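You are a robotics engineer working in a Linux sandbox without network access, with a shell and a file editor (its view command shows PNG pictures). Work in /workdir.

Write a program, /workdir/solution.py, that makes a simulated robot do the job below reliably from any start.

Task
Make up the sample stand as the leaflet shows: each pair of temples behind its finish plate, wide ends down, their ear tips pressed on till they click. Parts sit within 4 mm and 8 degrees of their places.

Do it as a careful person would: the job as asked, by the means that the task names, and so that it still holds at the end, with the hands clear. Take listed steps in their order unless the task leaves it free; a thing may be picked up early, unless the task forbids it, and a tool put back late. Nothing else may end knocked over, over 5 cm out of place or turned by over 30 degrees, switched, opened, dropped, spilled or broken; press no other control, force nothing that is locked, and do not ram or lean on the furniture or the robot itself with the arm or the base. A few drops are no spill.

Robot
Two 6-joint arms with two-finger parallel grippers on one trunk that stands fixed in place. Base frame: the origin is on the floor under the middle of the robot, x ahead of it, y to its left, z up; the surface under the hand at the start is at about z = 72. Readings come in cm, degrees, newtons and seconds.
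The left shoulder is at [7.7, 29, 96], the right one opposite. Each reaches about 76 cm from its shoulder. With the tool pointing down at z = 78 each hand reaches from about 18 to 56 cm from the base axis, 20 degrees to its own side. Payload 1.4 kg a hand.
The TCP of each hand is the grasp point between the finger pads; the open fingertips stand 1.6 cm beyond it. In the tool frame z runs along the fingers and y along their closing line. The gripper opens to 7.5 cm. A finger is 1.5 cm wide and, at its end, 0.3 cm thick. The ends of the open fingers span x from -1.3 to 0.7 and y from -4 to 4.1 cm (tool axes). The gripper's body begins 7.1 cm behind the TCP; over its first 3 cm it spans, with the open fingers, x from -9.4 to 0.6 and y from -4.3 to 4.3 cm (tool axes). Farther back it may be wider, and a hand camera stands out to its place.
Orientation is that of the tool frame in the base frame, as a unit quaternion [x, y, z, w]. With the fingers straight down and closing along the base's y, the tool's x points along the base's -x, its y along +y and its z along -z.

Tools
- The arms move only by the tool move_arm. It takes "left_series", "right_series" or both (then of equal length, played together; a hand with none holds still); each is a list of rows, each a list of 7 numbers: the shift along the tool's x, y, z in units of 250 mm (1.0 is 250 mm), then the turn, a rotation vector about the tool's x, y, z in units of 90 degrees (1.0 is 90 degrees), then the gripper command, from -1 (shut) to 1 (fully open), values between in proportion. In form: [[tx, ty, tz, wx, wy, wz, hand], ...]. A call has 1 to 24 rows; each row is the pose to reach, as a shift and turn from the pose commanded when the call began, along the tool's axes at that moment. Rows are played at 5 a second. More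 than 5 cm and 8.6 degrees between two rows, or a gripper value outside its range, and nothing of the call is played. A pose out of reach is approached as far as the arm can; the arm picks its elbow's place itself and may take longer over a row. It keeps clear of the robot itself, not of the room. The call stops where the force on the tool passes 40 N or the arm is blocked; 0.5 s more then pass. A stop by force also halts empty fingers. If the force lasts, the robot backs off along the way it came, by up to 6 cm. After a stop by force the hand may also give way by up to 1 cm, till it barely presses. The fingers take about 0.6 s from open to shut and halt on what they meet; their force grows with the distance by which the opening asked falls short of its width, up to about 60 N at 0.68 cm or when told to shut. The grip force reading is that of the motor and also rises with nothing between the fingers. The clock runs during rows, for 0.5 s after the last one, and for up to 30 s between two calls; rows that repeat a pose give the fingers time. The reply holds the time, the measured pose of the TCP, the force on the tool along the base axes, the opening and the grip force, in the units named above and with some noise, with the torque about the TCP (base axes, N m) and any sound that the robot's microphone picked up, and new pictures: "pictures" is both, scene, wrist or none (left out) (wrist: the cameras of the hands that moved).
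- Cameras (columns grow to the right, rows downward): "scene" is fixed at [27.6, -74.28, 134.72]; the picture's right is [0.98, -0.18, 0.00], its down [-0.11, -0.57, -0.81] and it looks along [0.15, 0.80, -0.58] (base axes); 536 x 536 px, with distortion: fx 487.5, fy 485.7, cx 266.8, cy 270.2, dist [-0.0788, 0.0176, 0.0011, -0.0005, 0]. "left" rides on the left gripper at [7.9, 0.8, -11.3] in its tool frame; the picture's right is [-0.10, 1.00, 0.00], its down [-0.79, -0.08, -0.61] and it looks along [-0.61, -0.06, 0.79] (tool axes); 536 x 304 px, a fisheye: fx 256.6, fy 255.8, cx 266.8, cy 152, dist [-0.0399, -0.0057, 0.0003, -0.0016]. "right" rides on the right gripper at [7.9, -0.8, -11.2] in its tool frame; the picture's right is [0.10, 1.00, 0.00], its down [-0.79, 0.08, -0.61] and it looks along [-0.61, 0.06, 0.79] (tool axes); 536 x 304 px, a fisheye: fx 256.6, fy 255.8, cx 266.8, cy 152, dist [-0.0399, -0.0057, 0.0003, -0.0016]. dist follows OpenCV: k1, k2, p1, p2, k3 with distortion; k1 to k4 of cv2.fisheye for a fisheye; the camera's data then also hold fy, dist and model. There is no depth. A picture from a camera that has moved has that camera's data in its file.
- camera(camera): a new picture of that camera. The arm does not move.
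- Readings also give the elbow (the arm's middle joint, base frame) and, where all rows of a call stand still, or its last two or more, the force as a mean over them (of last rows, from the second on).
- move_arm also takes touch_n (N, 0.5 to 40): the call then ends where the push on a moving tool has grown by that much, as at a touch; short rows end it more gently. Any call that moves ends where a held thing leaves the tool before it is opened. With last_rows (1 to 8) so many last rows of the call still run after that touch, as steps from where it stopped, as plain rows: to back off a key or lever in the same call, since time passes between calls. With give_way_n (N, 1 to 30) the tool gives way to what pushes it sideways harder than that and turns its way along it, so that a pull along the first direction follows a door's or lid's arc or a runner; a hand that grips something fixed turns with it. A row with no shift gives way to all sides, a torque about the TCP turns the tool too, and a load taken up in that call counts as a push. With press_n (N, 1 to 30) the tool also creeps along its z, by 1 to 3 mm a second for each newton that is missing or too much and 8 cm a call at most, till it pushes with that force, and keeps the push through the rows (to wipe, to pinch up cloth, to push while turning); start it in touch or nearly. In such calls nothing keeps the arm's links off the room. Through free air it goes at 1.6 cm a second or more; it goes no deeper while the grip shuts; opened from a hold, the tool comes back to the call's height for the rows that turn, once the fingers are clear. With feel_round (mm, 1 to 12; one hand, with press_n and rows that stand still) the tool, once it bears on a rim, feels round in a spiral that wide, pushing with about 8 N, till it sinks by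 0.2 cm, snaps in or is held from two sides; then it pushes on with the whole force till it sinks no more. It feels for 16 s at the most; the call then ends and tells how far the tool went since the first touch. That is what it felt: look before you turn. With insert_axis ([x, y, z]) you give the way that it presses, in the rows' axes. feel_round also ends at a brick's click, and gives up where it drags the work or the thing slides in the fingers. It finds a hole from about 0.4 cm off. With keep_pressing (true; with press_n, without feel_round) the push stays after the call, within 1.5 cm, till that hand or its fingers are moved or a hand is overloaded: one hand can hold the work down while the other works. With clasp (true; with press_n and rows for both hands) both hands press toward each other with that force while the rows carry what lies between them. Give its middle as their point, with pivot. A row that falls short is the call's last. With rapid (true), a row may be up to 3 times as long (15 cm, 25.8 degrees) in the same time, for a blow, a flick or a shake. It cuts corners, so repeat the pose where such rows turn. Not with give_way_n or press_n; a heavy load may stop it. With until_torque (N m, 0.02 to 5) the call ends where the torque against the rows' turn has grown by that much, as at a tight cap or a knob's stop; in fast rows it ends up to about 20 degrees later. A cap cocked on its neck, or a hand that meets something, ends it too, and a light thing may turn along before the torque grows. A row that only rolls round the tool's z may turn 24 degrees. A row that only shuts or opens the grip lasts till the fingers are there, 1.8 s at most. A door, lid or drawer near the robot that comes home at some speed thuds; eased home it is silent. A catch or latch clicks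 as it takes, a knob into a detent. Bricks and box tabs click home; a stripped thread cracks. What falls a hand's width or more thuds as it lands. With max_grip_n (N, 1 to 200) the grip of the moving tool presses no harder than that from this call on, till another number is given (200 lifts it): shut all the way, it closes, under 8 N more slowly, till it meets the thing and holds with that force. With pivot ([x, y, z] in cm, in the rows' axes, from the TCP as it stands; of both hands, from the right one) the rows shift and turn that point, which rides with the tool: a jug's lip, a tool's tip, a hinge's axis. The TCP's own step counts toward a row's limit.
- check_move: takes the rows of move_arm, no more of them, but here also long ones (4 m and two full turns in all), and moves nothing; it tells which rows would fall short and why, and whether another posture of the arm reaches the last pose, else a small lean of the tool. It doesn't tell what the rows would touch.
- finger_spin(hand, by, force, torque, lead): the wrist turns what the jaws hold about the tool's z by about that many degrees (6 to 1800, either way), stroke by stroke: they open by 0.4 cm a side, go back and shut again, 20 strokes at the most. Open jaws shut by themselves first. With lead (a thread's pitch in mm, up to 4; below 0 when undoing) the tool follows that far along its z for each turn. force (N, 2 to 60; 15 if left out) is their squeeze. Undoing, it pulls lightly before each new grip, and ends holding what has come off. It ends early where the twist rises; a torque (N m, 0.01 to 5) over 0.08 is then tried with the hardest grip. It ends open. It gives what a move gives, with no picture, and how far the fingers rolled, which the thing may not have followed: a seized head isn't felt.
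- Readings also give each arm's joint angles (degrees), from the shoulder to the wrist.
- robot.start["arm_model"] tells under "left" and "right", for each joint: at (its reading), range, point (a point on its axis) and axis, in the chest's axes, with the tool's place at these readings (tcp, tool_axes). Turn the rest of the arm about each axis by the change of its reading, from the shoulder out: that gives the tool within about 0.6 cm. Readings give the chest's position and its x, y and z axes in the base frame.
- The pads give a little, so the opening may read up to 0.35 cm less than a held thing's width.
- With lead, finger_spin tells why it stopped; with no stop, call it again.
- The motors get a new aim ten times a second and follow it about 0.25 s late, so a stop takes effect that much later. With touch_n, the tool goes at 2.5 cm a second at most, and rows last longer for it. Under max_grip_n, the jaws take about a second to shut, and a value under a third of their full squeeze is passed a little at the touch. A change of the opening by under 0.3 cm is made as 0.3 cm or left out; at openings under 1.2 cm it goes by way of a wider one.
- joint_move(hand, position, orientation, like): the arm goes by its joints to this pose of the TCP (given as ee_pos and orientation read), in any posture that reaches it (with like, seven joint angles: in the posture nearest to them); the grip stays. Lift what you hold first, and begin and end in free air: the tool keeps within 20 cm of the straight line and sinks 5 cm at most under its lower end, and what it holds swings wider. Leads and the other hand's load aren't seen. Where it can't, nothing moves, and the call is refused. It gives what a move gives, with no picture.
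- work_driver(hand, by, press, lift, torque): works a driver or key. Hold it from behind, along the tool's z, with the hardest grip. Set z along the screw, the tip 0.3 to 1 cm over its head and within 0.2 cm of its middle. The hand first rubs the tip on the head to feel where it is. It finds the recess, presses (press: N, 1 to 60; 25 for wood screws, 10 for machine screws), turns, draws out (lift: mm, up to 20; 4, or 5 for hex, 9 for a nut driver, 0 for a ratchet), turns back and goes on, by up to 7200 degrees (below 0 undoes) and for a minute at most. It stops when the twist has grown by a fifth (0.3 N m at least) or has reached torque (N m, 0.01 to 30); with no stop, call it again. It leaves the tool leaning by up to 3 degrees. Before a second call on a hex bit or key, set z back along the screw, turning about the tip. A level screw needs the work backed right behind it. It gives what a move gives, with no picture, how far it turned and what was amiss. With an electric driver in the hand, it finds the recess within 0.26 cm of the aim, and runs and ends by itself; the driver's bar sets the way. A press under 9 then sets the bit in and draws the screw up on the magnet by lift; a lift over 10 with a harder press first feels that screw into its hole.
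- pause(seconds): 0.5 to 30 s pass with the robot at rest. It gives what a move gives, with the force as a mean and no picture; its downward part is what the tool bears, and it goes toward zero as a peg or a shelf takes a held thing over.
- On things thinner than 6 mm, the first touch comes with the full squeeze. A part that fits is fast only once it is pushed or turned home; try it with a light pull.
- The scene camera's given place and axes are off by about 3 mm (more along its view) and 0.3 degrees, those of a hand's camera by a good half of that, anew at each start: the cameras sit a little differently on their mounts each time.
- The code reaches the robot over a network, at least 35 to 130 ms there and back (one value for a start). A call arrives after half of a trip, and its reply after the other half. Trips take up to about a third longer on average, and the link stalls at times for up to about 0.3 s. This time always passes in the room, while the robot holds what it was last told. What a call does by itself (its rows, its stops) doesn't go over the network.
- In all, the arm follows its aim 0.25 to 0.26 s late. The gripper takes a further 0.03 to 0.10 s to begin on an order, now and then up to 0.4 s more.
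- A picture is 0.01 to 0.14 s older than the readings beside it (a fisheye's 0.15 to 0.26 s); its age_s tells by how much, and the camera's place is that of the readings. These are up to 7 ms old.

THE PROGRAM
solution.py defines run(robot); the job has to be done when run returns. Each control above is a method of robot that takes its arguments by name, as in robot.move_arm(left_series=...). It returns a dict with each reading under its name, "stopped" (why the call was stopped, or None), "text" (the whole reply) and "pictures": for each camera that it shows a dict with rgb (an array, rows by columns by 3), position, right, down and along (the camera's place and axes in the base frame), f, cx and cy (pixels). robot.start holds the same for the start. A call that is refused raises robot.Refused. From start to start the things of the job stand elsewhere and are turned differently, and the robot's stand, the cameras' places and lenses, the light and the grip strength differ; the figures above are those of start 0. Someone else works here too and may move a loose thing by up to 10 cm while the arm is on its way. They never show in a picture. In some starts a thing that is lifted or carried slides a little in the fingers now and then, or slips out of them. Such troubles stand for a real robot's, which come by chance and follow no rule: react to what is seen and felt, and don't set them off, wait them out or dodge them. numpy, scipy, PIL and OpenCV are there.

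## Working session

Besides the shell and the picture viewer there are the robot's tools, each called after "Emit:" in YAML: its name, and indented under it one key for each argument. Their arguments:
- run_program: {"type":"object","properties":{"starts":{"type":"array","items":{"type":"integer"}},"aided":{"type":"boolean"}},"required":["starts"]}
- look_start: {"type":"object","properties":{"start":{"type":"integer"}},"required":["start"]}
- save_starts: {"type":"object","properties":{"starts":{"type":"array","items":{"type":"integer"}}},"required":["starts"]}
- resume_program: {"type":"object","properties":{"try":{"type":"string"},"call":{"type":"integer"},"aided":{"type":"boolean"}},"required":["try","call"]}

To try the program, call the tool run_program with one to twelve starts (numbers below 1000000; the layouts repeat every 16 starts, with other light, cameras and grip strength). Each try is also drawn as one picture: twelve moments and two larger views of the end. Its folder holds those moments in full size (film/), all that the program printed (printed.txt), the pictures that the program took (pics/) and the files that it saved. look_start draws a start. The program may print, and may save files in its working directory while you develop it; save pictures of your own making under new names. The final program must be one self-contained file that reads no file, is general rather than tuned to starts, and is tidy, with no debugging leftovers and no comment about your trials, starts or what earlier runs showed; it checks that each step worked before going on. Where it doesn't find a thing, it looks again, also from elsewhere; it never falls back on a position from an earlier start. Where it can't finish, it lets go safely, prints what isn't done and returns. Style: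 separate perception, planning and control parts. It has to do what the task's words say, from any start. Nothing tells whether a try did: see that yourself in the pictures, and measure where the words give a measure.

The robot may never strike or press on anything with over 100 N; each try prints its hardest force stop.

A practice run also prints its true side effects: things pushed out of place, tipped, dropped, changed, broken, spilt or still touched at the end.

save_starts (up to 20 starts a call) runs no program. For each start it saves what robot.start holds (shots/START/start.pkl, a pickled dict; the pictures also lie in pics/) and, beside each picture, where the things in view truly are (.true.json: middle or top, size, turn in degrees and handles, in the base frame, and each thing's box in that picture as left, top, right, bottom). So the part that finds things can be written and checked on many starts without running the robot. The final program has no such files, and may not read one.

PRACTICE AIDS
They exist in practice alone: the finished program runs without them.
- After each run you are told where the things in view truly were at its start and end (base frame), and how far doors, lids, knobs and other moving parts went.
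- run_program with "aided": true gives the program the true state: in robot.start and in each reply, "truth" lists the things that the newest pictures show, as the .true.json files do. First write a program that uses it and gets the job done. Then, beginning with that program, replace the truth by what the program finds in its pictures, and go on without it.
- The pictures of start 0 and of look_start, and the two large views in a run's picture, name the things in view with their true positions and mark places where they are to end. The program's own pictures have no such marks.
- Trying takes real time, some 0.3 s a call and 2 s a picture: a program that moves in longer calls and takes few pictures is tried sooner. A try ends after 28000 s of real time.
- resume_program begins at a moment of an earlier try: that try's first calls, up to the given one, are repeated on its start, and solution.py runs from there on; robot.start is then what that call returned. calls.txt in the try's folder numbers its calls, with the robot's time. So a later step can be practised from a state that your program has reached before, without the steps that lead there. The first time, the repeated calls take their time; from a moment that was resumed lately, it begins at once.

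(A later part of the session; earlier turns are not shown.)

```bash
cd /workdir && cat src/24_world.py src/22_belief.py sim.py
```

```text
# ======================================================================================
# Perception: the things of the job
# ======================================================================================

TABLE = 72.0
FINISHES = ("gold", "nickel", "copper", "black")
TIP_FOR = dict(zip(FINISHES, ("brown", "blue", "green", "red")))
COLUMN = dict(zip(FINISHES, (-10.8, -3.6, 3.6, 10.8)))
ROW = 2.6
LOWER_TIER, UPPER_TIER = 2.8, 3.8
STAND_SIZE = (29.2, 10.4)
BEVEL = 0.15  # the stand's lowest strip lies in its own shadow
STAND_SHAPE = Prism([(-5.2, BEVEL), (5.2, BEVEL), (5.2, UPPER_TIER), (0, UPPER_TIER), (0, LOWER_TIER), (-5.2, LOWER_TIER)],
                    29.2, [[0, 1, 4, 5], [1, 2, 3, 4]])
LEAFLET_SHAPE = Prism([(0, 0), (15, 0), (15, 25.8)], 42.4, spacing=0.8, padding=1.2)
RACK_FLOOR = 1.2
TIP_DEPTH = 2.45
PAD = np.array([-0.3, 0, 0.5])
EIGHT_HOLES = list(itertools.product((-4.8, -1.6, 1.6, 4.8), (-2, 2)))


class Trouble(Exception):
    """A step did not work."""


class Gone(Trouble):
    """Fixtures are not where they were."""

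    def __init__(self, fixtures):
        super().__init__(f"the {fixtures[0]} is not where it was")
        self.fixtures = fixtures


class Kind:
    """One kind of part and its rack. A part's frame is at the middle of its lower end."""

    def __init__(self, name, shape, size, colours, rack, holes, play):
        self.name, self.shape, self.colours, self.holes, self.play = name, shape, colours, holes, play
        self.width, self.thickness, self.length = size
        self.rack_size = rack
        self.facings = [np.eye(4), HALF_TURN] if isinstance(shape, Rod) else [np.eye(4)]


TEMPLE = Kind("temple", Rod([(0, 0.3, 0.1), (6.2, 0.27, 0.1), (7.3, 0.19, 0.1), (10.2, 0.18, 0.1), (10.4, 0.07, 0.05)], 5),
              (0.6, 0.2, 10.4), 2 * FINISHES, (13.35, 8.05, 3.1), EIGHT_HOLES, (0.03, 0.03, 0.01, 1.8, 0.4, 2))
TIP = Kind("ear tip", Rod([(0, 0.37, 0.27), (2.4, 0.39, 0.28), (4.2, 0.5, 0.35), (4.8, 0.49, 0.35), (5.3, 0.35, 0.25),
                           (5.55, 0.12, 0.09)], 2.5),
           (1.0, 0.7, 5.6), 2 * tuple(TIP_FOR.values()), (13.4, 8.05, 2.45), EIGHT_HOLES, (0.02, 0.02, 0.01, 0.5, 0.5, 1))
PLATE = Kind("plate", block(4, 0.3, 3.2, spacing=0.25), (4.0, 0.3, 3.2), FINISHES, (12.5, 8.05, 1.85),
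             list(itertools.product((-2.7, 2.7), (-2, 2))), (0.02, 0.02, 0.01, 0.7, 0.1, 0.4))
KINDS = (TEMPLE, TIP, PLATE)


class Fixture(Frame):
    """A thing that stands on the table: the stand, a rack or the leaflet."""

    def __init__(self, belief, name, shape, colour, kind=None):
        super().__init__(belief, np.eye(4), None, shape, colour)
        self.name, self.kind = name, kind
        self.found = self.known = False

    def __str__(self):
        return self.name


class Seat:
    """A place for a part: its pose when home, how far that lies below the mouth, and the colour that belongs there."""

    def __init__(self, kind, frame, position, depth, colour=None):
        self.kind, self.frame, self.local, self.depth, self.colour = kind, frame, pose(position), depth, colour

    @property
    def world(self):
        return self.frame.world @ self.local

    @property
    def fixture(self):
        return self.frame.lineage()[-1]


def tip_seat(temple):
    return Seat(TIP, temple, (0, 0, TEMPLE.length - TIP_DEPTH), TIP_DEPTH, TIP_FOR[temple.colour])


class Part(Frame):
    def __init__(self, belief, seat, colour):
        super().__init__(belief, seat.local, seat.frame, seat.kind.shape, colour)
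        self.kind, self.seat, self.lost = seat.kind, seat, False
        belief.doubt(self, self.kind.play)

    @property
    def found(self):
        return not self.lost and all(link.found for link in self.lineage() if isinstance(link, Fixture))

    def __str__(self):
        return f"{self.colour} {self.kind.name}"


def lean_of(part):
    return np.linalg.norm(turn_of(part.local)[:2])


@functools.cache
def solids_at(tenths):
    return [Solid(piece) for piece in gripper_pieces(tenths / 10)]


def gripper_solids(opening):
    return solids_at(round(10 * opening))


class World:
    """What is known of the arms, the stand, the racks and the parts."""

    def __init__(self):
        self.belief = belief = Belief()
        self.tools, self.cameras, self.greys, self.seen_from = {}, {}, {}, {}
        for side in SIDES:
            tool = self.tools[side] = ToolFrame(belief, side, Frame(belief, np.eye(4)))
            tool.shape = OpenFingers()
            self.cameras[side] = Frame(belief, CAMERA_MOUNT[side], tool)
            belief.doubt(tool.parent, (2, 0.7, 1, 0, 0, 0))
            belief.doubt(tool, (0.8, 1.3, 1.3, 3.5, 1.5, 2.3))
            belief.doubt(self.cameras[side], [0.16] * 6)
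        for tool in self.tools.values():
            self.read_joints(tool.side, np.array([5, 25, 85, 70, 90, 0.0]))
            tcp = np.tile(tool.world[:3, 3], (3, 1))
            belief.observe(belief.sensitivity(tool, None, tcp, np.eye(3)), np.zeros(3), 0.6)
        self.stand = Fixture(belief, "stand", STAND_SHAPE, "tan")
        self.leaflet = Fixture(belief, "leaflet", LEAFLET_SHAPE, "white")
        self.racks = {kind: Fixture(belief, kind.name + " rack", block(*kind.rack_size, foot=0.04), "grey", kind) for kind in KINDS}
        self.fixtures = [self.stand, *self.racks.values(), self.leaflet]
        self.seats = [Seat(kind, rack, (x, y, RACK_FLOOR), kind.rack_size[2] - RACK_FLOOR)
                      for kind, rack in self.racks.items() for x, y in kind.holes]
        colours = itertools.chain(*(kind.colours for kind in KINDS))
        self.parts = [Part(belief, seat, colour) for seat, colour in zip(self.seats, colours)]
        for finish, x in COLUMN.items():
            self.seats += [Seat(TEMPLE, self.stand, (x + offset, ROW, 2.0), UPPER_TIER - 2.0, finish) for offset in (-1.6, 1.6)]
            self.seats.append(Seat(PLATE, self.stand, (x, -ROW, 2.0), LOWER_TIER - 2.0, finish))

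    @property
    def things(self):
        """The fixtures and parts whose places are known."""
        return [thing for thing in self.fixtures + self.parts if thing.found]

    def part_in(self, seat):
        return next((part for part in self.parts if part.seat is seat), None)

    def free_seats(self, kind):
        return [seat for seat in self.seats if seat.kind is kind and not self.part_in(seat)]

    def contents(self, fixture):
        return [part for part in self.parts if fixture in part.lineage()]

    def read_joints(self, side, joints):
        self.tools[side].joints = joints
        self.tools[side].correct(np.zeros(6))

    def joints_to(self, side, place):
        """The joint readings at which the tool truly has this pose, or None."""
        tool = self.tools[side]
        joints = joints_for(side, inverse(tool.parent.world) @ place)
        return None if joints is None else joints - tool.offsets

    def tool_at(self, side, joints):
        tool = self.tools[side]
        return tool.parent.world @ forward(side, joints + tool.offsets)

    def screens(self, camera):
        """Everything that can hide an edge: owner, pose, solids and margin."""
        screens = [(thing, thing.world, thing.shape.solids, 0.08) for thing in self.things]
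        for side, tool in self.tools.items():
            own = side == camera
            screens.append((tool, tool.world, gripper_solids(tool.opening)[:7 if own else None], 0.12 if own else 0.4))
        return screens

    def pixels(self, picture, points):
        return picture.project(apply(inverse(self.cameras[picture.name].world), points))

    def in_sight(self, picture, points, margin, but=()):
        """Which points the picture shows, if anything but the given owners can hide them."""
        shown = picture.inside(self.pixels(picture, points))
        for owner, place, solids, _ in self.screens(picture.name):
            if owner not in but:
                local = apply(inverse(place), np.vstack([self.cameras[picture.name].world[:3, 3], points[shown]]))
                shown[shown] = ~np.any([solid.hides(local[0], local[1:], margin) for solid in solids], 0)
        return shown

    def colours_at(self, picture, points):
        return picture.at(self.pixels(picture, points)[:, None])[:, 0] if len(points) else np.zeros((0, 3))

    def balance(self, picture):
        """Takes the table's grey as the measure of the picture's colours."""
        points = np.array(list(itertools.product(np.arange(32, 72, 1.5), np.arange(-30, 33, 1.5), [TABLE])))
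        picture.grey = self.greys.get(picture.name, picture.grey)
        colours = self.colours_at(picture, points[self.in_sight(picture, points, 0.4)])
        greyish = colours[(np.abs(colours) < (0.5, 0.12, 0.12)).all(1)]
        if len(greyish) > 15:
            picture.grey = self.greys[picture.name] = picture.grey + np.median(greyish, 0)

    def receive(self, side, data):
        """Makes a picture ready for fitting, and allows for the arms' travel since the last one."""
        picture = Picture(side, data)
        self.read_joints(side, joints_for(side, picture.stated_pose @ inverse(CAMERA_MOUNT[side])))
        for tool in self.tools.values():
            travel = np.abs(tool.joints - self.seen_from.get(tool.side, tool.joints)).max()
            self.seen_from[tool.side] = tool.joints
            self.belief.doubt(tool, [min(0.03 + min(0.2 * travel, 0.04) + 0.008 * travel, 0.3)] * 6)
            self.belief.doubt(tool.parent, [min(0.01 + 0.003 * travel, 0.12)] * 3 + [0] * 3)
        self.balance(picture)
        return picture

    def fit(self, picture, frames, widths=(22, 5), screens=None):
        """Fits frames to a picture. Gives the support for each one in view."""
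        gained, support = 0, {}
        for widest in widths:
            error, gained, support = self.belief.match(picture, self.cameras[picture.name], frames,
                                                       self.screens(picture.name) if screens is None else screens, widest)
            self.belief.correct(error)
        self.belief.covariance -= gained
        return support

    def calibrate_mount(self, picture):
        """Finds how the camera sits on its hand from the open fingers."""
        self.fit(picture, [self.tools[picture.name]], (12, 3), [])

    def landmarks(self):
        """The stand, the racks, and the parts that stand in them without much play."""
        fixtures = [fixture for fixture in self.fixtures if fixture.found and fixture is not self.leaflet]
        return fixtures + [part for part in self.parts if part.kind is not TEMPLE and part.parent in fixtures and part.parent.known]

    def track(self, picture, subjects=(), widths=(22, 5)):
        """Fits landmarks and subjects to a picture and gives their support.

        Where a fixture near by is not borne out, nothing is taken from the picture.
        """
        before = self.belief.snapshot()
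        support = self.fit(picture, list(dict.fromkeys([*self.landmarks(), *subjects])), widths)
        eye = self.cameras[picture.name].world[:3, 3]
        gone = [fixture for fixture in self.fixtures if fixture in support and support[fixture].count > 90
                and support[fixture].mean < 0.17 and np.linalg.norm(fixture.world[:3, 3] - eye) < 35]
        if gone:
            self.belief.restore(before)
            raise Gone(gone)
        return support

    def loosen(self, fixture):
        """Allows for a fixture having been nudged."""
        self.belief.doubt(fixture, (0.06, 0.06, 0, 0, 0, 0.2))

    def expect_changes_at(self, seat):
        """Allows for what may have happened around a seat since it was last seen. Gives the parts there."""
        self.loosen(seat.fixture)
        near = [part for part in self.contents(seat.fixture) if np.linalg.norm((part.world - seat.world)[:2, 3]) < 5.8]
        for part in near:
            self.stand_in(part, part.seat, turn_of(part.local) / 2)
        return sorted(near, key=lambda part: np.linalg.norm((part.world - seat.world)[:2, 3]))

    def take_into(self, part, tool):
        """Has a part ride with a hand, midway between the fingers that have shut on it."""
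        self.belief.doubt(part, part.kind.play)
        self.belief.reparent(part, tool)
        part.seat = None
        self.centre_between_fingers(part)

    def centre_between_fingers(self, part):
        tool = part.parent
        point = apply(part.world, [apply(inverse(part.local), PAD)[2] * Z])
        gap = -apply(inverse(tool.world), point)[:, 1]
        self.belief.observe(self.belief.sensitivity(part, tool, point, tool.world[None, :3, 1]), gap, 0.05)

    def rest_on(self, part, seat):
        """Takes in that a held part's foot has come down on the rim of a seat."""
        foot = part.world[None, :3, 3]
        gap = seat.depth - 0.03 - apply(inverse(seat.world), foot)[:, 2]
        self.belief.observe(self.belief.sensitivity(part, seat.frame, foot, Z[None]), gap, 0.06)

    def settle_into(self, part, seat):
        """Takes a part to stand in a seat from now on, leaning as it was last seen."""
        rotation = seat.frame.world[:3, :3].T @ part.world[:3, :3]
        lean = turn_of(rotation @ about(2, 180 * (rotation[0, 0] < 0)))
        limit = 2 * np.array(part.kind.play[3:])
        self.stand_in(part, seat, np.clip(lean, -limit, limit))

    def stand_in(self, part, seat, lean=(0, 0, 0)):
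        """Takes a part to stand in a seat, with all the play that it has there."""
        part.local, part.parent, part.seat = seat.local @ pose(rotation=turn(lean)), seat.frame, seat
        self.belief.forget(part, part.kind.play)
# ======================================================================================
# Perception: where things are, and how sure that is
# ======================================================================================

def twists_at(place):
    """For a shift along and a turn about each axis of a pose: the shift of the base origin and the turn (radians)."""
    axes = place[:3, :3].T
    spins = np.radians(axes)
    return np.block([[axes, np.zeros((3, 3))], [np.cross(place[:3, 3], spins), spins]])


class Frame:
    """A pose relative to a parent, with six numbers in the belief for its error."""

    def __init__(self, belief, local, parent=None, shape=None, colour=None):
        self.local, self.parent, self.shape, self.colour = local, parent, shape, colour
        self.index = slice(6 * len(belief.frames), 6 * len(belief.frames) + 6)
        belief.frames.append(self)
        belief.covariance = np.pad(belief.covariance, (0, 6))

    @property
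    def world(self):
        return self.local if self.parent is None else self.parent.world @ self.local

    def correct(self, error):
        self.local = self.local @ pose(error[:3], turn(error[3:]))

    def twists(self):
        return twists_at(self.world)

    def lineage(self):
        return [self] + (self.parent.lineage() if self.parent else [])


class ToolFrame(Frame):
    """A hand's true pose: its reading, corrected by an offset at each joint."""

    def __init__(self, belief, side, base):
        super().__init__(belief, np.eye(4), base)
        self.side, self.offsets, self.joints, self.opening = side, np.zeros(6), np.zeros(6), 7.5

    def correct(self, error):
        self.offsets = self.offsets + error
        self.local = forward(self.side, self.joints + self.offsets)

    def twists(self):
        _, points, axes = chain(self.side, self.joints + self.offsets)
        spins = np.radians(axes)
        return np.hstack([np.cross(apply(self.parent.world, points), spins), spins])


class Support:
    """How well a picture bears out a frame's edges, from 0 to 1."""

    def __init__(self, view, votes):
        self.count, self.mean = len(votes), votes.mean()
        groups = [votes[view["lengthwise"] == way] for way in (True, False)]
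        self.weakest = min([group.mean() for group in groups if len(group) >= 20], default=self.mean)


class Belief:
    """All frames and the covariance of their errors, improved by fitting edges in pictures."""

    def __init__(self):
        self.frames = []
        self.covariance = np.zeros((0, 0))
        self.random = np.random.default_rng(0)

    def doubt(self, frame, spread):
        self.covariance[frame.index, frame.index] += np.diag(np.square(spread))

    def doubt_about(self, frame, place, spread):
        """Allows for shifts along and turns about the axes of another pose."""
        model = np.linalg.solve(twists_at(frame.world).T, twists_at(place).T) * spread
        self.covariance[frame.index, frame.index] += model @ model.T

    def forget(self, frame, spread):
        self.covariance[frame.index, :] = self.covariance[:, frame.index] = 0
        self.doubt(frame, spread)

    def correct(self, error):
        for frame in self.frames:
            frame.correct(error[frame.index])

    def snapshot(self):
        return self.covariance.copy(), [dict(vars(frame)) for frame in self.frames]

    def restore(self, snapshot):
        self.covariance = snapshot[0].copy()
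        for frame, state in zip(self.frames, snapshot[1]):
            vars(frame).update(state)

    def relative_twists(self, frame, reference):
        """How every error moves a frame against another one."""
        twists = np.zeros((len(self.covariance), 6))
        for sign, start in ((1, frame), (-1, reference)):
            for link in start.lineage() if start else []:
                twists[link.index] += sign * link.twists()
        return twists

    def sensitivity(self, frame, reference, points, directions):
        """How every error moves points of a frame along directions, against the reference."""
        return np.hstack([directions, np.cross(points, directions)]) @ self.relative_twists(frame, reference).T

    def observe(self, model, gaps, noise):
        """Takes in plain measurements: model @ error = gaps."""
        shared = self.covariance @ model.T
        gain = shared @ np.linalg.inv(model @ shared + np.diag(np.broadcast_to(noise, len(gaps)) ** 2))
        self.covariance -= gain @ shared.T
        self.correct(gain @ gaps)

    def reparent(self, frame, parent):
        """Keeps a frame where it is, but has it ride on another one from now on."""
        change = np.eye(len(self.covariance))
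        change[frame.index] = np.linalg.solve(frame.twists().T, self.relative_twists(frame, parent).T)
        self.covariance = change @ self.covariance @ change.T
        frame.local, frame.parent = inverse(parent.world) @ frame.world, parent

    def visible_edges(self, picture, camera, frame, screens):
        """A frame's edges in view: their pixels, normals, half widths, kinds and sensitivities."""
        eye, world = camera.world, frame.world
        edges = frame.shape.edges(apply(inverse(world), eye[:3, 3]))
        points = apply(world, edges["point"])
        shown = picture.inside(picture.project(apply(inverse(eye), points)), 5)
        for owner, place, solids, margin in screens:
            if shown.any() and not (owner is frame and isinstance(frame.shape, Rod)):
                local = apply(inverse(place), np.vstack([eye[:3, 3], points[shown]]))
                near = -0.02 if owner in (frame, frame.parent) else margin
                shown[shown] = ~np.any([solid.hides(local[0], local[1:], near) for solid in solids], 0)
        edges, points = edges[shown], points[shown]
        nudged = picture.project(apply(inverse(eye), points + 0.01 * np.vstack([np.zeros(3), np.eye(3)])[:, None]))
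        pixels, slopes = nudged[0], np.moveaxis(nudged[1:] - nudged[0], 0, 2) / 0.01
        along, outward = (np.einsum("nij,nj->ni", slopes, edges[key] @ world[:3, :3].T) for key in ("along", "outward"))
        normals = unit(along[:, ::-1] * (1, -1))
        across = (normals * outward).sum(1)
        normals *= np.where(across < 0, -1, 1)[:, None]
        half = edges["half"] * np.where(edges["kind"] == END, np.linalg.norm(along, axis=1), np.abs(across))
        model = self.sensitivity(frame, camera, points, np.einsum("ni,nij->nj", normals, slopes))
        density = np.clip(np.linalg.norm(along, axis=1) * 0.3 / 4, 0.02, 1)
        noise = np.where(edges["kind"] == END, 0.45, 0.9 / np.sqrt(density))
        return dict(pixels=pixels, normals=normals, half=half, kind=edges["kind"], model=model, noise=noise,
                    lengthwise=np.abs(edges["along"][:, 0]) > 0.7)

    def match(self, picture, camera, frames, screens, widest):
        """One round of edge search. Gives the error found, what it takes off the covariance, and the support."""
        views = [(frame, self.visible_edges(picture, camera, frame, screens)) for frame in frames]
        views = [(frame, view) for frame, view in views if len(view["kind"]) >= 4]
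        if not views:
            return 0 * self.covariance[0], 0, {}
        values, vectors = np.linalg.eigh(self.covariance)
        root = vectors * np.sqrt(np.maximum(values, 0))
        found = []
        for frame, view in views:
            reach = np.clip(2 + 3.5 * np.linalg.norm(view["model"] @ root, axis=1), 2.5, widest)
            found.append(edge_candidates(picture, view["pixels"], view["normals"], view["half"], view["kind"],
                                         frame.colour, reach))
        model, noise = (np.concatenate([view[key] for _, view in views]) for key in ("model", "noise"))
        shifts, worth = (np.vstack(column) for column in zip(*found))
        model = model @ root
        values, vectors = np.linalg.eigh(model.T @ model)
        basis = vectors[:, values > min(0.02, values[-1] / 2)][:, -24:]
        model, root = model @ basis, root @ basis
        z, weight, support = best_shift(model, shifts, worth, noise, self.random)
        identity = np.eye(len(z))
        gained = root @ (identity - np.linalg.inv(identity + (model.T * weight) @ model)) @ root.T
        parts = np.split(support, np.cumsum([len(view["kind"]) for _, view in views])[:-1])
        return root @ z, gained, {frame: Support(view, part) for (frame, view), part in zip(views, parts)}
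"""kinematic dry run with perfect perception: python sim.py layout..."""
import os;os.environ['OMP_NUM_THREADS']='1';os.environ['OPENBLAS_NUM_THREADS']='1'
import glob,sys,pickle,time
for _f in sorted(glob.glob('/workdir/src/*.py'))+['/workdir/dev/layouts.py']: exec(compile(open(_f).read(),_f,'exec'))
np.set_printoptions(precision=2,suppress=True,linewidth=200)
TEM=[('gold',-1.6,2),('gold',1.6,-2),('nickel',-4.8,-2),('nickel',4.8,2),('copper',4.8,-2),('copper',-4.8,2),('black',1.6,2),('black',-1.6,-2)]
TIPS=[('brown',-1.6,-2),('brown',1.6,2),('blue',-4.8,2),('blue',4.8,-2),('green',-4.8,-2),('green',-1.6,2),('red',1.6,-2),('red',4.8,2)]
PLA=[('gold',-2.7,2),('nickel',-2.7,-2),('copper',2.7,2),('black',2.7,-2)]
def from_layout(W,lay):
    P=lambda k:pose((*lay[k][:2],72),about(2,lay[k][2]))
    for f,k,tab in((W.stand,'stand',0),(W.racks[TEMPLE],'temple',TEM),(W.racks[TIP],'tip',TIPS),(W.racks[PLATE],'plate',PLA)):
        f.local=P(k);f.found=f.known=True
        for p in W.contents(f): p.colour=[n for n,x,y in tab if abs(x-p.local[0,3])+abs(y-p.local[1,3])<.1][0]
    W.leaflet.found=True;W.leaflet.local=pose((max(lay['stand'][0]+14.5,lay['plate'][0]+8),lay['stand'][1]-3,72),about(2,-84))
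    if lay['stand'][2]>0: W.leaflet.local[0,3]=max(lay['stand'][0]+21,65)
class Fake:
    class Refused(Exception): pass
    def __init__(s):
        s.q={h:np.array([10,15,85,80,90,10.]) for h in SIDES};s.cmd={h:forward(h,s.q[h]) for h in s.q};s.w={h:7.5 for h in s.q};s.t=0;s.start=s.reply()
    def reply(s):
        r=dict(stopped=None,text='',pictures={},clock=s.t)
        for h,q in s.q.items():
            T=forward(h,q);r[h+'_ee_pos']=T[:3,3].tolist();r[h+'_orientation']=Rotation.from_matrix(T[:3,:3]).as_quat().tolist();r[h+'_joint angles']=np.insert(q,2,0).tolist()
            r[h+'_grip_width']=max(s.w[h],.3)
        return r
    def move_arm(s,**kw):
        for h in s.q:
            rows=kw.get(h+'_series')
            if not rows: continue
            assert len(rows)<=24;base=s.cmd[h]
            for r in rows:
                T=base@pose(np.array(r[:3])*25,turn(np.array(r[3:6])*90));d=inverse(s.cmd[h])@T
                assert np.linalg.norm(d[:3,3])<=5 and np.linalg.norm(turn_of(d))<=8.6 and -1<=r[6]<=1
                s.cmd[h]=T;a=joints_for(h,T);s.w[h]=(r[6]+1)*3.75;s.t+=.2
                if a is None: print('short');continue
                s.q[h]=a+SAG
        s.t+=.5;return s.reply()
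    def joint_move(s,hand,position,orientation,like=None):
        s.cmd[hand]=pose(position,Rotation.from_quat(orientation).as_matrix());return s.reply()
Hand.look=lambda s,*a:None;LAG=LAG*1e-3;LAG_PER_LEVER*=0;LARGEST_PULSE*=0;Hand.grips=lambda s,g:True;Fitting.press_on=lambda s,*a:None;Job.get_bearings=lambda s:None
def _sl(h,g,p):
    print("turn",h.side,g[:3,3],heading(p[0]),heading(p[-1]));h.world.stand.local=p[-1]
Hand.slide_stand=_sl
_pf=picks_for;OUT=[]
def picks_for(W,seat):
    r=_pf(W,seat)
    if r: OUT.append('%s%s%d/%d/%d:%.1f'%(r[0][1].colour[:2],r[0][2].side[0].upper(),r[0][2].yaw,r[0][2].pitch,r[0][2].depth,r[0][0]))
    return r
_d=Fitting.dip
def d(f):
    OUT[-1]+='|%d'%f.arm.joints[2];_d(f);return True
Fitting.dip=d
_w=Hand.watch_from
def w(h,seat):
    r=_w(h,seat)
    if not r: OUT[-1]+='!V'
    return r
Hand.watch_from=w
if __name__=='__main__':
  ATTEMPTS=2
  for i in map(int,sys.argv[1:]):
    R=Fake();J=Job(R);from_layout(J.world,LAYOUTS[i]);t=time.time();OUT.clear()
    try: J.make_up();J.withdraw()
    except Trouble as e: print('FAIL',e)
    print(i,'cpu %.0f sim %.0f'%(time.time()-t,R.t),' '.join(OUT),flush=True)
```

```bash
cd /workdir && cat src/30_planning.py src/10_geometry.py
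```

```text
# ======================================================================================
# Planning
# ======================================================================================

ARM_MARGIN = 2.5
ABOVE_ALL = 87.5
GRASP_DEPTHS = {TEMPLE: (2.6, 4.2, 5.2), TIP: (2.2,), PLATE: (1.15,)}
FINGER_END = np.array([-0.55, 0, 1.6])
STOPOVER_COST = 4
ELBOW_BENDS = np.array([75, 44])  # a straighter arm makes small moves less well, and then runs out of reach
TRUNK = Solid(corners((-20, -46, 0), (16.5, 46, 85.3)))
PARK = {side: np.array([-45, 18, 83, 78, 90, 0.0]) for side in SIDES}


def link_spheres(world, side, joints):
    """The links from the elbow to the wrist, as centres and radii."""
    tool = world.tools[side]
    points = apply(tool.parent.world, chain(side, joints + tool.offsets)[1])
    centres = np.vstack([np.linspace(points[2], points[3], 7), points[4]])
    return np.column_stack([centres, np.full(len(centres), 4.2)])


class Room:
    """The obstacles for one arm; with alone, the other arm is taken to be out of the way."""

    def __init__(self, world, side, without=(), alone=False):
        self.world, self.side = world, side
        self.floor = TABLE if all(fixture.found for fixture in (world.stand, *world.racks.values())) else ABOVE_ALL
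        things = [(frame.shape, frame.world) for frame in world.things
                  if frame not in without and frame.parent is not world.tools[side]]
        self.points = np.vstack([np.column_stack([apply(place, shape.spheres[:, :3]), shape.spheres[:, 3]])
                                 for shape, place in things] + [np.zeros((0, 4))])
        self.solids = [(solid, inverse(place)) for shape, place in things for solid in shape.solids]
        if not alone:
            other = world.tools[OTHER[side]]
            hand = apply(other.world, np.vstack([solid.filling for solid in gripper_solids(other.opening)]))
            spheres = np.vstack([link_spheres(world, other.side, other.joints), np.pad(hand, ((0, 0), (0, 1)))])
            self.points = np.vstack([self.points, spheres + (0, 0, 0, ARM_MARGIN)])
            self.solids += [(solid, inverse(other.world)) for solid in gripper_solids(other.opening)]

    def hand_clearance(self, place, opening, limit=2.5):
        """The gap between the gripper and anything else, up to a limit."""
        local = apply(inverse(place), self.points[:, :3])
        gap = limit
        for solid in gripper_solids(opening):
            reach = gap + self.points[:, 3:]
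            near = ((local > solid.points.min(0) - reach) & (local < solid.points.max(0) + reach)).all(1)
            body = apply(place, solid.filling)
            gap = min(gap, body[:, 2].min() - self.floor, TRUNK.distance(body).min(),
                      np.min(solid.distance(local[near]) - self.points[near, 3], initial=limit))
        return gap

    def load_clearance(self, shape, place):
        points = apply(place, shape.spheres[:, :3])
        gaps = [solid.distance(apply(back, points)) for solid, back in self.solids] + [points[:, 2] - self.floor]
        return (np.min(gaps, 0) - shape.spheres[:, 3]).min()

    def clearance(self, joints, opening, load=None):
        place = self.world.tool_at(self.side, joints)
        links = link_spheres(self.world, self.side, joints)
        gaps = cdist(links[:, :3], self.points[:, :3]) - links[:, 3:] - self.points[:, 3]
        gap = min(self.hand_clearance(place, opening), np.min(gaps, initial=np.inf), (links[:, 2] - links[:, 3]).min() - self.floor)
        if load:
            gap = min(gap, self.load_clearance(load.shape, place @ load.local))
        return gap


class Grasp:
    """How a hand holds a part: the tool's pose in the part's frame, and the opening on the way to it.

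    The depth is how far the fingers' ends lie below the part's top.
    """

    def __init__(self, kind, side, yaw, pitch, depth):
        self.side, self.yaw, self.pitch, self.depth = side, yaw, pitch, depth
        by_edges = yaw % 180 == 90
        rotation = about(2, yaw) @ about(1, -pitch) @ POINTING_DOWN
        self.tool = pose(-rotation @ PAD, rotation)
        finger_end = apply(self.tool, [(0.6, 0, 1.6), FINGER_END, (-1.5, 0, 0.7)])[:, 2].min()
        self.tool = raised(self.tool, kind.length - depth - finger_end)
        self.span = kind.width if by_edges else kind.thickness
        if kind is TEMPLE and by_edges:
            self.span = 2 * np.interp(kind.length - depth, *kind.shape.sections.T[:2])
        self.opening = self.span + (0.8 if kind is PLATE and by_edges else 1.3)
        sight = apply(inverse(self.tool), -0.5 * Z) - CAMERA_MOUNT[side][:3, 3]
        out_of_view = max(9 - np.degrees(np.arctan2(-sight[0], sight[2])), 0)
        self.cost = (((pitch - 15) / 40) ** 2 + 0.15 * (GRASP_DEPTHS[kind][-1] - depth) + 0.4 * out_of_view
                     + 0.8 * (kind is not PLATE and not by_edges))

    def __str__(self):
        return f"{self.side} hand, yaw {self.yaw}, pitch {self.pitch}, depth {self.depth}"


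@functools.cache
def grasps_of(kind):
    return [Grasp(kind, *choice) for choice in itertools.product(SIDES, (0, 90, 180, 270), range(-40, 76, 4), GRASP_DEPTHS[kind])]


def stance_cost(room, place, grasp, strictness=1):
    """How awkward it is to come down to this pose of the tool and work there; inf if it can't be done."""
    rise = max(grasp.depth + 1.2, 4)
    joints = [room.world.joints_to(room.side, raised(place, height)) for height in (0, rise)]
    spare = min(joint_room(q) for q in joints)
    if spare < 3.5 * strictness:
        return np.inf
    gap = 2.5
    for height, opening in itertools.product(np.linspace(0, rise, 4), (grasp.opening, grasp.span)):
        gap = room.hand_clearance(raised(place, height), opening, gap)
        if gap <= 0.15 * strictness:
            return np.inf
    straightness = np.maximum(ELBOW_BENDS - min(q[2] for q in joints), 0) / (28, 8)
    return 6 / spare + 0.6 / gap + straightness @ straightness


class Transfers:
    """What it costs to take one part from seat to seat, with each grasp of its kind."""

    def __init__(self, world, part):
        self.world, self.part, self.grasps = world, part, grasps_of(part.kind)
        self.rooms = {side: Room(world, side, [part], alone=True) for side in SIDES}
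        self.stance = functools.cache(self.stance)

    def stance(self, seat, turned, grasp):
        place = self.part.world if seat is self.part.seat else seat.world
        return stance_cost(self.rooms[grasp.side], place @ self.part.kind.facings[turned] @ grasp.tool, grasp)

    def between(self, origin, seat):
        """Grasps that work at both seats, each with its cost."""
        options = [(grasp.cost + self.stance(origin, 0, grasp)
                    + min(self.stance(seat, turned, grasp) for turned in range(len(self.part.kind.facings))), grasp)
                   for grasp in self.grasps if self.stance(origin, 0, grasp) < np.inf]
        return [option for option in options if option[0] < np.inf]

    def stopovers(self, seat):
        """Free seats in which the part could be gripped anew, each with the cost of going on to the seat."""
        return [(other, STOPOVER_COST + min(cost for cost, _ in options)) for other in self.world.free_seats(seat.kind)
                if other is not seat for options in [self.between(other, seat)] if options]


def picks_for(world, seat):
    """Ways to fetch a part for a seat, best first: cost, part and grasp."""
    tables = [Transfers(world, part) for part in world.parts
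              if part.kind is seat.kind and part.seat and part.colour == seat.colour != part.seat.colour]
    picks = [(cost, table.part, grasp) for table in tables for cost, grasp in table.between(table.part.seat, seat)]
    if min((pick[0] for pick in picks), default=np.inf) > STOPOVER_COST + 4:
        picks += [(cost + onward, table.part, grasp) for table in tables for other, onward in table.stopovers(seat)
                  for cost, grasp in table.between(table.part.seat, other)]
    return sorted(picks, key=lambda pick: pick[0])


def destination(world, part, grasp, seat):
    """Where and facing which way to put a held part: in its seat, else where it can be gripped anew; or None.

    With no seat given, any free one will do, best in the rack.
    """
    room = Room(world, grasp.side, alone=True)

    def best(options):
        ways = [(onward + stance_cost(room, other.world @ facing @ inverse(part.local), grasp, 0.5), other, facing)
                for other, onward in options for facing in part.kind.facings]
        return min((way for way in ways if way[0] < np.inf), key=lambda way: way[0], default=None)

    if seat:
        way = best([(seat, 0)]) or best(Transfers(world, part).stopovers(seat))
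    else:
        way = best([(other, STOPOVER_COST * (other.fixture is world.stand)) for other in world.free_seats(part.kind)])
    return way and way[1:]


def plates_reachable(world):
    """Whether each plate could be brought to its slot once all the temples and ear tips stand behind it."""
    before = world.belief.snapshot()
    for finish in FINISHES:
        seats, temples, tips = ([thing for thing in things if thing.kind is kind and thing.colour == colour]
                                for things, kind, colour in ((world.seats, TEMPLE, finish), (world.parts, TEMPLE, finish),
                                                             (world.parts, TIP, TIP_FOR[finish])))
        for seat, temple, tip in zip(seats, temples, tips):
            world.stand_in(temple, seat)
            world.stand_in(tip, tip_seat(temple))
    reachable = all(picks_for(world, seat) for seat in world.free_seats(PLATE) if seat.colour)
    world.belief.restore(before)
    return reachable


def stand_grip(world, path):
    """The hand, and its pose on the upper tier, that can best slide the empty stand through poses; or None."""
    options = []
    for side, yaw, pitch, x in itertools.product(SIDES, (0, 180), (0, 12, 24), (0, -4, 4)):
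        rotation = about(2, yaw) @ about(1, -pitch) @ POINTING_DOWN
        grip = pose((x, ROW, LOWER_TIER + 0.2) - rotation @ FINGER_END, rotation)
        places = [place @ grip for place in path] + [raised(place @ grip, 4) for place in (path[0], path[-1])]
        spare = min(joint_room(world.joints_to(side, place)) for place in places)
        room = Room(world, side, [world.stand], alone=True)
        if spare > 5 and all(room.hand_clearance(place, 7.5) > 1 for place in places):
            options.append((min(spare, 20) - pitch / 6 - abs(x), side, grip))
    return max(options, key=lambda option: option[0])[1:] if options else None


def stand_turn(world):
    """How to turn the stand on the spot till its front is within reach: the hand, its grip and the poses; or None."""
    stand = world.stand
    room = Room(world, "left", [stand], alone=True)
    room.floor = 0
    start, facing = stand.local, np.degrees(np.arctan2(-stand.local[0, 3], stand.local[1, 3]))
    wanted = (facing - heading(start) + 180) % 360 - 180
    for angle in sorted(range(-210, 211, 15), key=lambda angle: abs(angle - wanted))[:12]:
        path = [start @ pose(rotation=about(2, step)) for step in np.linspace(0, angle, 2 + abs(angle) // 6)]
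        way = min(room.load_clearance(stand.shape, place) for place in path[1:]) > 0.8 and stand_grip(world, path)
        stand.local = path[-1]
        helps = way and plates_reachable(world)
        stand.local = start
        if helps:
            return *way, path
    return None


def line_to(world, side, start, end, spacing=1.0):
    """Joint angles along a straight move of the tool, or None if it leaves the arm's reach."""
    shift, spin = end[:3, 3] - start[:3, 3], turn_of(end @ inverse(start))
    count = int(np.ceil(max(np.linalg.norm(shift) / spacing, np.linalg.norm(spin) / 5, 1)))
    path = [world.joints_to(side, pose(start[:3, 3] + share * shift, turn(share * spin) @ start[:3, :3]))
            for share in np.arange(1, count + 1) / count]
    return path if min(joint_room(q) for q in path) > 0.5 else None


def route(room, start, goal, opening, load=None):
    """Legs of joint way points from start to goal that keep clear of everything, or None."""
    world, side = room.world, room.side
    ends = [(world.tool_at(side, q)[:3, 3], room.clearance(q, opening, load)) for q in (start, goal)]

    def wanted(joints):
        point = world.tool_at(side, joints)[:3, 3]
        return min(2.2, *(gap - 0.15 + 0.22 * max(np.linalg.norm(point - end) - 1.5, 0) for end, gap in ends))

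    def free(a, b):
        shares = np.linspace(0, 1, 2 + int(np.abs(b - a).max() / 1.5))[1:]
        steps = [a + share * (b - a) for share in shares]
        return all(room.clearance(q, opening, load) >= wanted(q) for q in steps[::6] + steps)

    def rises(joints, gap):
        """Ways up from an end, which draw back toward the shoulder where the arm has to."""
        ways = [[joints]]
        for _ in range(14):
            for retreat, lean in itertools.product((0, 0.5, 1.2), (0, 3)):
                place = raised(world.tool_at(side, ways[-1][-1]), 1.5)
                inward = unit((shoulder(side) - place[:3, 3]) * (1, 1, 0))
                step = world.joints_to(side, pose(place[:3, 3] + retreat * inward, turn(lean * np.cross(Z, inward)) @ place[:3, :3]))
                if joint_room(step) > min(4, joint_room(joints)) and room.clearance(step, opening, load) > min(gap - 0.3, 1.5):
                    ways.append(ways[-1] + [step])
                    break
        return ways[::-2]

    if free(start, goal):
        return [[goal]]
    pairs = sorted(itertools.product(rises(start, ends[0][1]), rises(goal, ends[1][1])), key=lambda pair: len(pair[0] + pair[1]))
    for up, down in pairs:
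        if free(up[-1], down[-1]):
            return [leg for leg in (up[1:], down[-1:], down[-2::-1]) if leg]
    random = np.random.default_rng(0)
    for _ in range(150):
        up, down = pairs[random.integers(len(pairs))]
        middle = (up[-1] + down[-1]) / 2 + random.normal((0, -12, 0, 0, 0, 0), 14)
        if joint_room(middle) > 2 and free(up[-1], middle) and free(middle, down[-1]):
            return [leg for leg in (up[1:], [middle], down[-1:], down[-2::-1]) if leg]
    return None


def viewpoint(room, target, distance, swing=0):
    """Joint angles from which the hand's camera has the target in the clear part of its picture, or None."""
    offset = target - shoulder(room.side)
    for pitch in range(0, 75, 3):
        rotation = about(2, np.degrees(np.arctan2(offset[1], offset[0])) + swing) @ about(1, -pitch) @ POINTING_DOWN
        eye = target - distance * rotation @ about(1, -24) @ Z
        joints = room.world.joints_to(room.side, pose(eye - rotation @ CAMERA_MOUNT[room.side][:3, 3], rotation))
        if joint_room(joints) > 5 and room.clearance(joints, 7.5) > 2.4:
            return joints
    return None


def vantage(room, points, subjects, rival, row, shunned):
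    """Joint angles from which the hand's camera sees points clear of all but the subjects, or None.

    The view should cross the one from the rival eye, so that the two together tell depth, meet the
    row's direction at a slant, so that thin parts show well, and keep away from the shunned eyes.
    """
    world, target = room.world, points.mean(0)
    options = []
    for azimuth, elevation, distance in itertools.product(range(-180, 180, 6), (18, 28, 38, 50), (21, 26, 32, 39)):
        rotation = about(2, azimuth) @ about(1, elevation - 62) @ POINTING_DOWN
        sight = rotation @ about(1, -28) @ Z
        eye = target - distance * sight
        joints = world.joints_to(room.side, pose(eye - rotation @ CAMERA_MOUNT[room.side][:3, 3], rotation))
        if joint_room(joints) > 5 and joints[2] > 38:
            level = unit(sight * (1, 1, 0))
            crossing = abs(np.cross(level, unit((target - rival) * (1, 1, 0)))[2])
            travel = np.abs(joints - world.tools[room.side].joints).max()
            cost = distance / 25 / np.clip(crossing, 0.01, 0.75) + 5 * (abs(level @ row) - 0.72) ** 2 + elevation / 150 + travel / 250
            cost += sum(np.exp(-(np.linalg.norm(unit(target - other) - sight) / 0.2) ** 2) for other in shunned)
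            options.append((cost, eye, joints))
    screens = [(inverse(place), solids, owner) for owner, place, solids, _ in world.screens(room.side)
               if owner not in subjects and owner is not world.tools[room.side]]

    def hidden(eye):
        beyond = points + 8 * unit(points - eye)
        return sum(np.any([solid.hides(apply(back, eye), apply(back, beyond if slim else points), 0.25 * slim)
                           for solid in solids], 0)
                   for back, solids, owner in screens for slim in [isinstance(owner.shape, Rod)]).astype(bool).mean()

    best, least = None, np.inf
    for cost, eye, joints in sorted(options, key=lambda option: option[0]):
        if cost >= least:
            break
        if room.clearance(joints, 7.5) > 2.4:
            cost += 4 * hidden(eye)
            if cost < least:
                best, least = joints, cost
    return best
"""Makes up the sample stand: temples, then ear tips, then finish plates.

Lengths are in cm, angles in degrees, poses are 4 x 4 matrices in the base frame.
"""
import contextlib
import functools
import itertools

import cv2
import numpy as np
from scipy.optimize import linear_sum_assignment
from scipy.spatial import ConvexHull
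from scipy.spatial.distance import cdist
from scipy.spatial.transform import Rotation

# ======================================================================================
# Geometry and kinematics
# ======================================================================================

X, Y, Z = np.eye(3)
SIDES = ("left", "right")
OTHER = {"left": "right", "right": "left"}
MIRROR = {"left": -1, "right": 1}
JOINT_RANGE = np.array([[-148, 173], [-88, 118], [24, 175], [-88, 88], [2, 178], [-118, 118]], float)
UPPER_ARM = 26.4
FOREARM = np.array([24.5, 0, 6.0])
WRIST_LINK = 7.4
WRIST_TO_TCP = np.array([-4.4, 0, -16.63])
POINTING_DOWN = np.diag([-1.0, 1, -1])


def unit(v):
    return v / (np.linalg.norm(v, axis=-1, keepdims=True) + 1e-12)


def about(axis, degrees):
    """Rotation matrix about coordinate axis 0, 1 or 2."""
    c, s = np.cos(np.radians(degrees)), np.sin(np.radians(degrees))
    i, j = (axis + 1) % 3, (axis + 2) % 3
    m = np.eye(3)
    m[i, i], m[i, j], m[j, i], m[j, j] = c, -s, s, c
    return m


def turn(vector):
    return cv2.Rodrigues(np.radians(np.asarray(vector, float)))[0]


def turn_of(matrix):
    return Rotation.from_matrix(matrix[:3, :3]).as_rotvec(degrees=True)


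def pose(position=(0, 0, 0), rotation=None):
    m = np.eye(4)
    m[:3, 3] = position
    if rotation is not None:
        m[:3, :3] = rotation
    return m


HALF_TURN = pose(rotation=about(2, 180))


def inverse(m):
    return pose(-m[:3, 3] @ m[:3, :3], m[:3, :3].T)


def apply(m, points):
    return np.asarray(points, float) @ m[:3, :3].T + m[:3, 3]


def raised(m, height):
    return pose(height * Z) @ m


def heading(m):
    return np.degrees(np.arctan2(m[1, 0], m[0, 0]))


def corners(low, high):
    return np.array(list(itertools.product(*zip(low, high))), float)


def shoulder(side):
    return np.array([6, -30.0 * MIRROR[side], 96])


def chain(side, q):
    """The tool's pose, and a point on and the direction of each joint's axis."""
    s = MIRROR[side]
    r1 = about(2, s * q[0])
    r2 = r1 @ about(1, q[1])
    r3 = r2 @ about(1, q[2] - 90)
    r4 = r3 @ about(1, q[3] - 90)
    r6 = r4 @ about(0, -s * (q[4] - 90)) @ about(2, -s * q[5])
    base = shoulder(side)
    upper = base + 2 * r1[:, 0]
    elbow = upper + UPPER_ARM * r2[:, 2]
    fore = elbow + r3 @ FOREARM
    wrist = fore - WRIST_LINK * r4[:, 2]
    tool = pose(wrist + r6 @ WRIST_TO_TCP, r6 @ POINTING_DOWN)
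    axes = [s * Z, r1[:, 1], r1[:, 1], r1[:, 1], -s * r4[:, 0], -s * r6[:, 2]]
    return tool, np.array([base, upper, elbow, fore, wrist, wrist]), np.array(axes)


def forward(side, q):
    return chain(side, q)[0]


def jacobian(side, q, point):
    """Shift (cm) of a point of the tool, and the tool's turn, for a degree at each joint."""
    _, points, axes = chain(side, q)
    return np.vstack([np.radians(np.cross(axes, point - points)).T, axes.T])


def joints_for(side, tool):
    """Joint angles that give this pose of the tool, or None beyond the arm's length."""
    s = MIRROR[side]
    r6 = tool[:3, :3] @ POINTING_DOWN
    wrist = tool[:3, 3] - r6 @ WRIST_TO_TCP - shoulder(side)
    swing = np.degrees(np.arctan2(wrist[1], wrist[0]))
    m = about(2, -swing) @ r6
    lean = np.arctan2(m[0, 2], m[2, 2])
    out = np.hypot(wrist[0], wrist[1]) + WRIST_LINK * np.sin(lean) - 2
    up = wrist[2] + WRIST_LINK * np.cos(lean)
    fore = np.linalg.norm(FOREARM)
    cosine = (out ** 2 + up ** 2 - UPPER_ARM ** 2 - fore ** 2) / (2 * UPPER_ARM * fore)
    if abs(cosine) > 1:
        return None
    bend = np.arccos(cosine)
    q2 = np.degrees(np.arctan2(out, up) - np.arctan2(fore * np.sin(bend), UPPER_ARM + fore * cosine))
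    q3 = np.degrees(bend + np.arctan2(FOREARM[2], FOREARM[0]))
    q5 = 90 + s * np.degrees(np.arcsin(np.clip(m[1, 2], -1, 1)))
    q6 = -s * np.degrees(np.arctan2(m[1, 0], m[1, 1]))
    return np.array([s * swing, q2, q3, np.degrees(lean) - q2 - q3 + 180, q5, q6])


def joint_room(q):
    """Degrees left to the nearest joint limit."""
    return -np.inf if q is None else min((q - JOINT_RANGE[:, 0]).min(), (JOINT_RANGE[:, 1] - q).min())


def gripper_pieces(opening):
    """The gripper as convex pieces (their corners) in the tool frame."""
    pieces = []
    for s in (1, -1):
        def ring(back, z, thickness):
            return [(x, s * (opening / 2 + y), z) for x in (back, 0.6) for y in (0, thickness)]
        rings = [ring(-0.55, 1.6, 0.28), ring(-2.9, -0.7, 0.68), ring(-5.3, -3, 1.56),
                 ring(-9.7, -4.6, 2.2) + ring(-9.7, -6, 2.5)]
        pieces += [np.array(a + b) for a, b in zip(rings, rings[1:])]
    return pieces + [corners((-10, -4.3, -8.3), (0.6, 4.3, -6)), corners((-7.4, -3, -20), (-1.4, 3, -8.3)),
                     corners((6.4, -2.4, -13.5), (9.6, 2.4, -9.8)), corners((-2, -1.5, -13), (7, 1.5, -11))]
```

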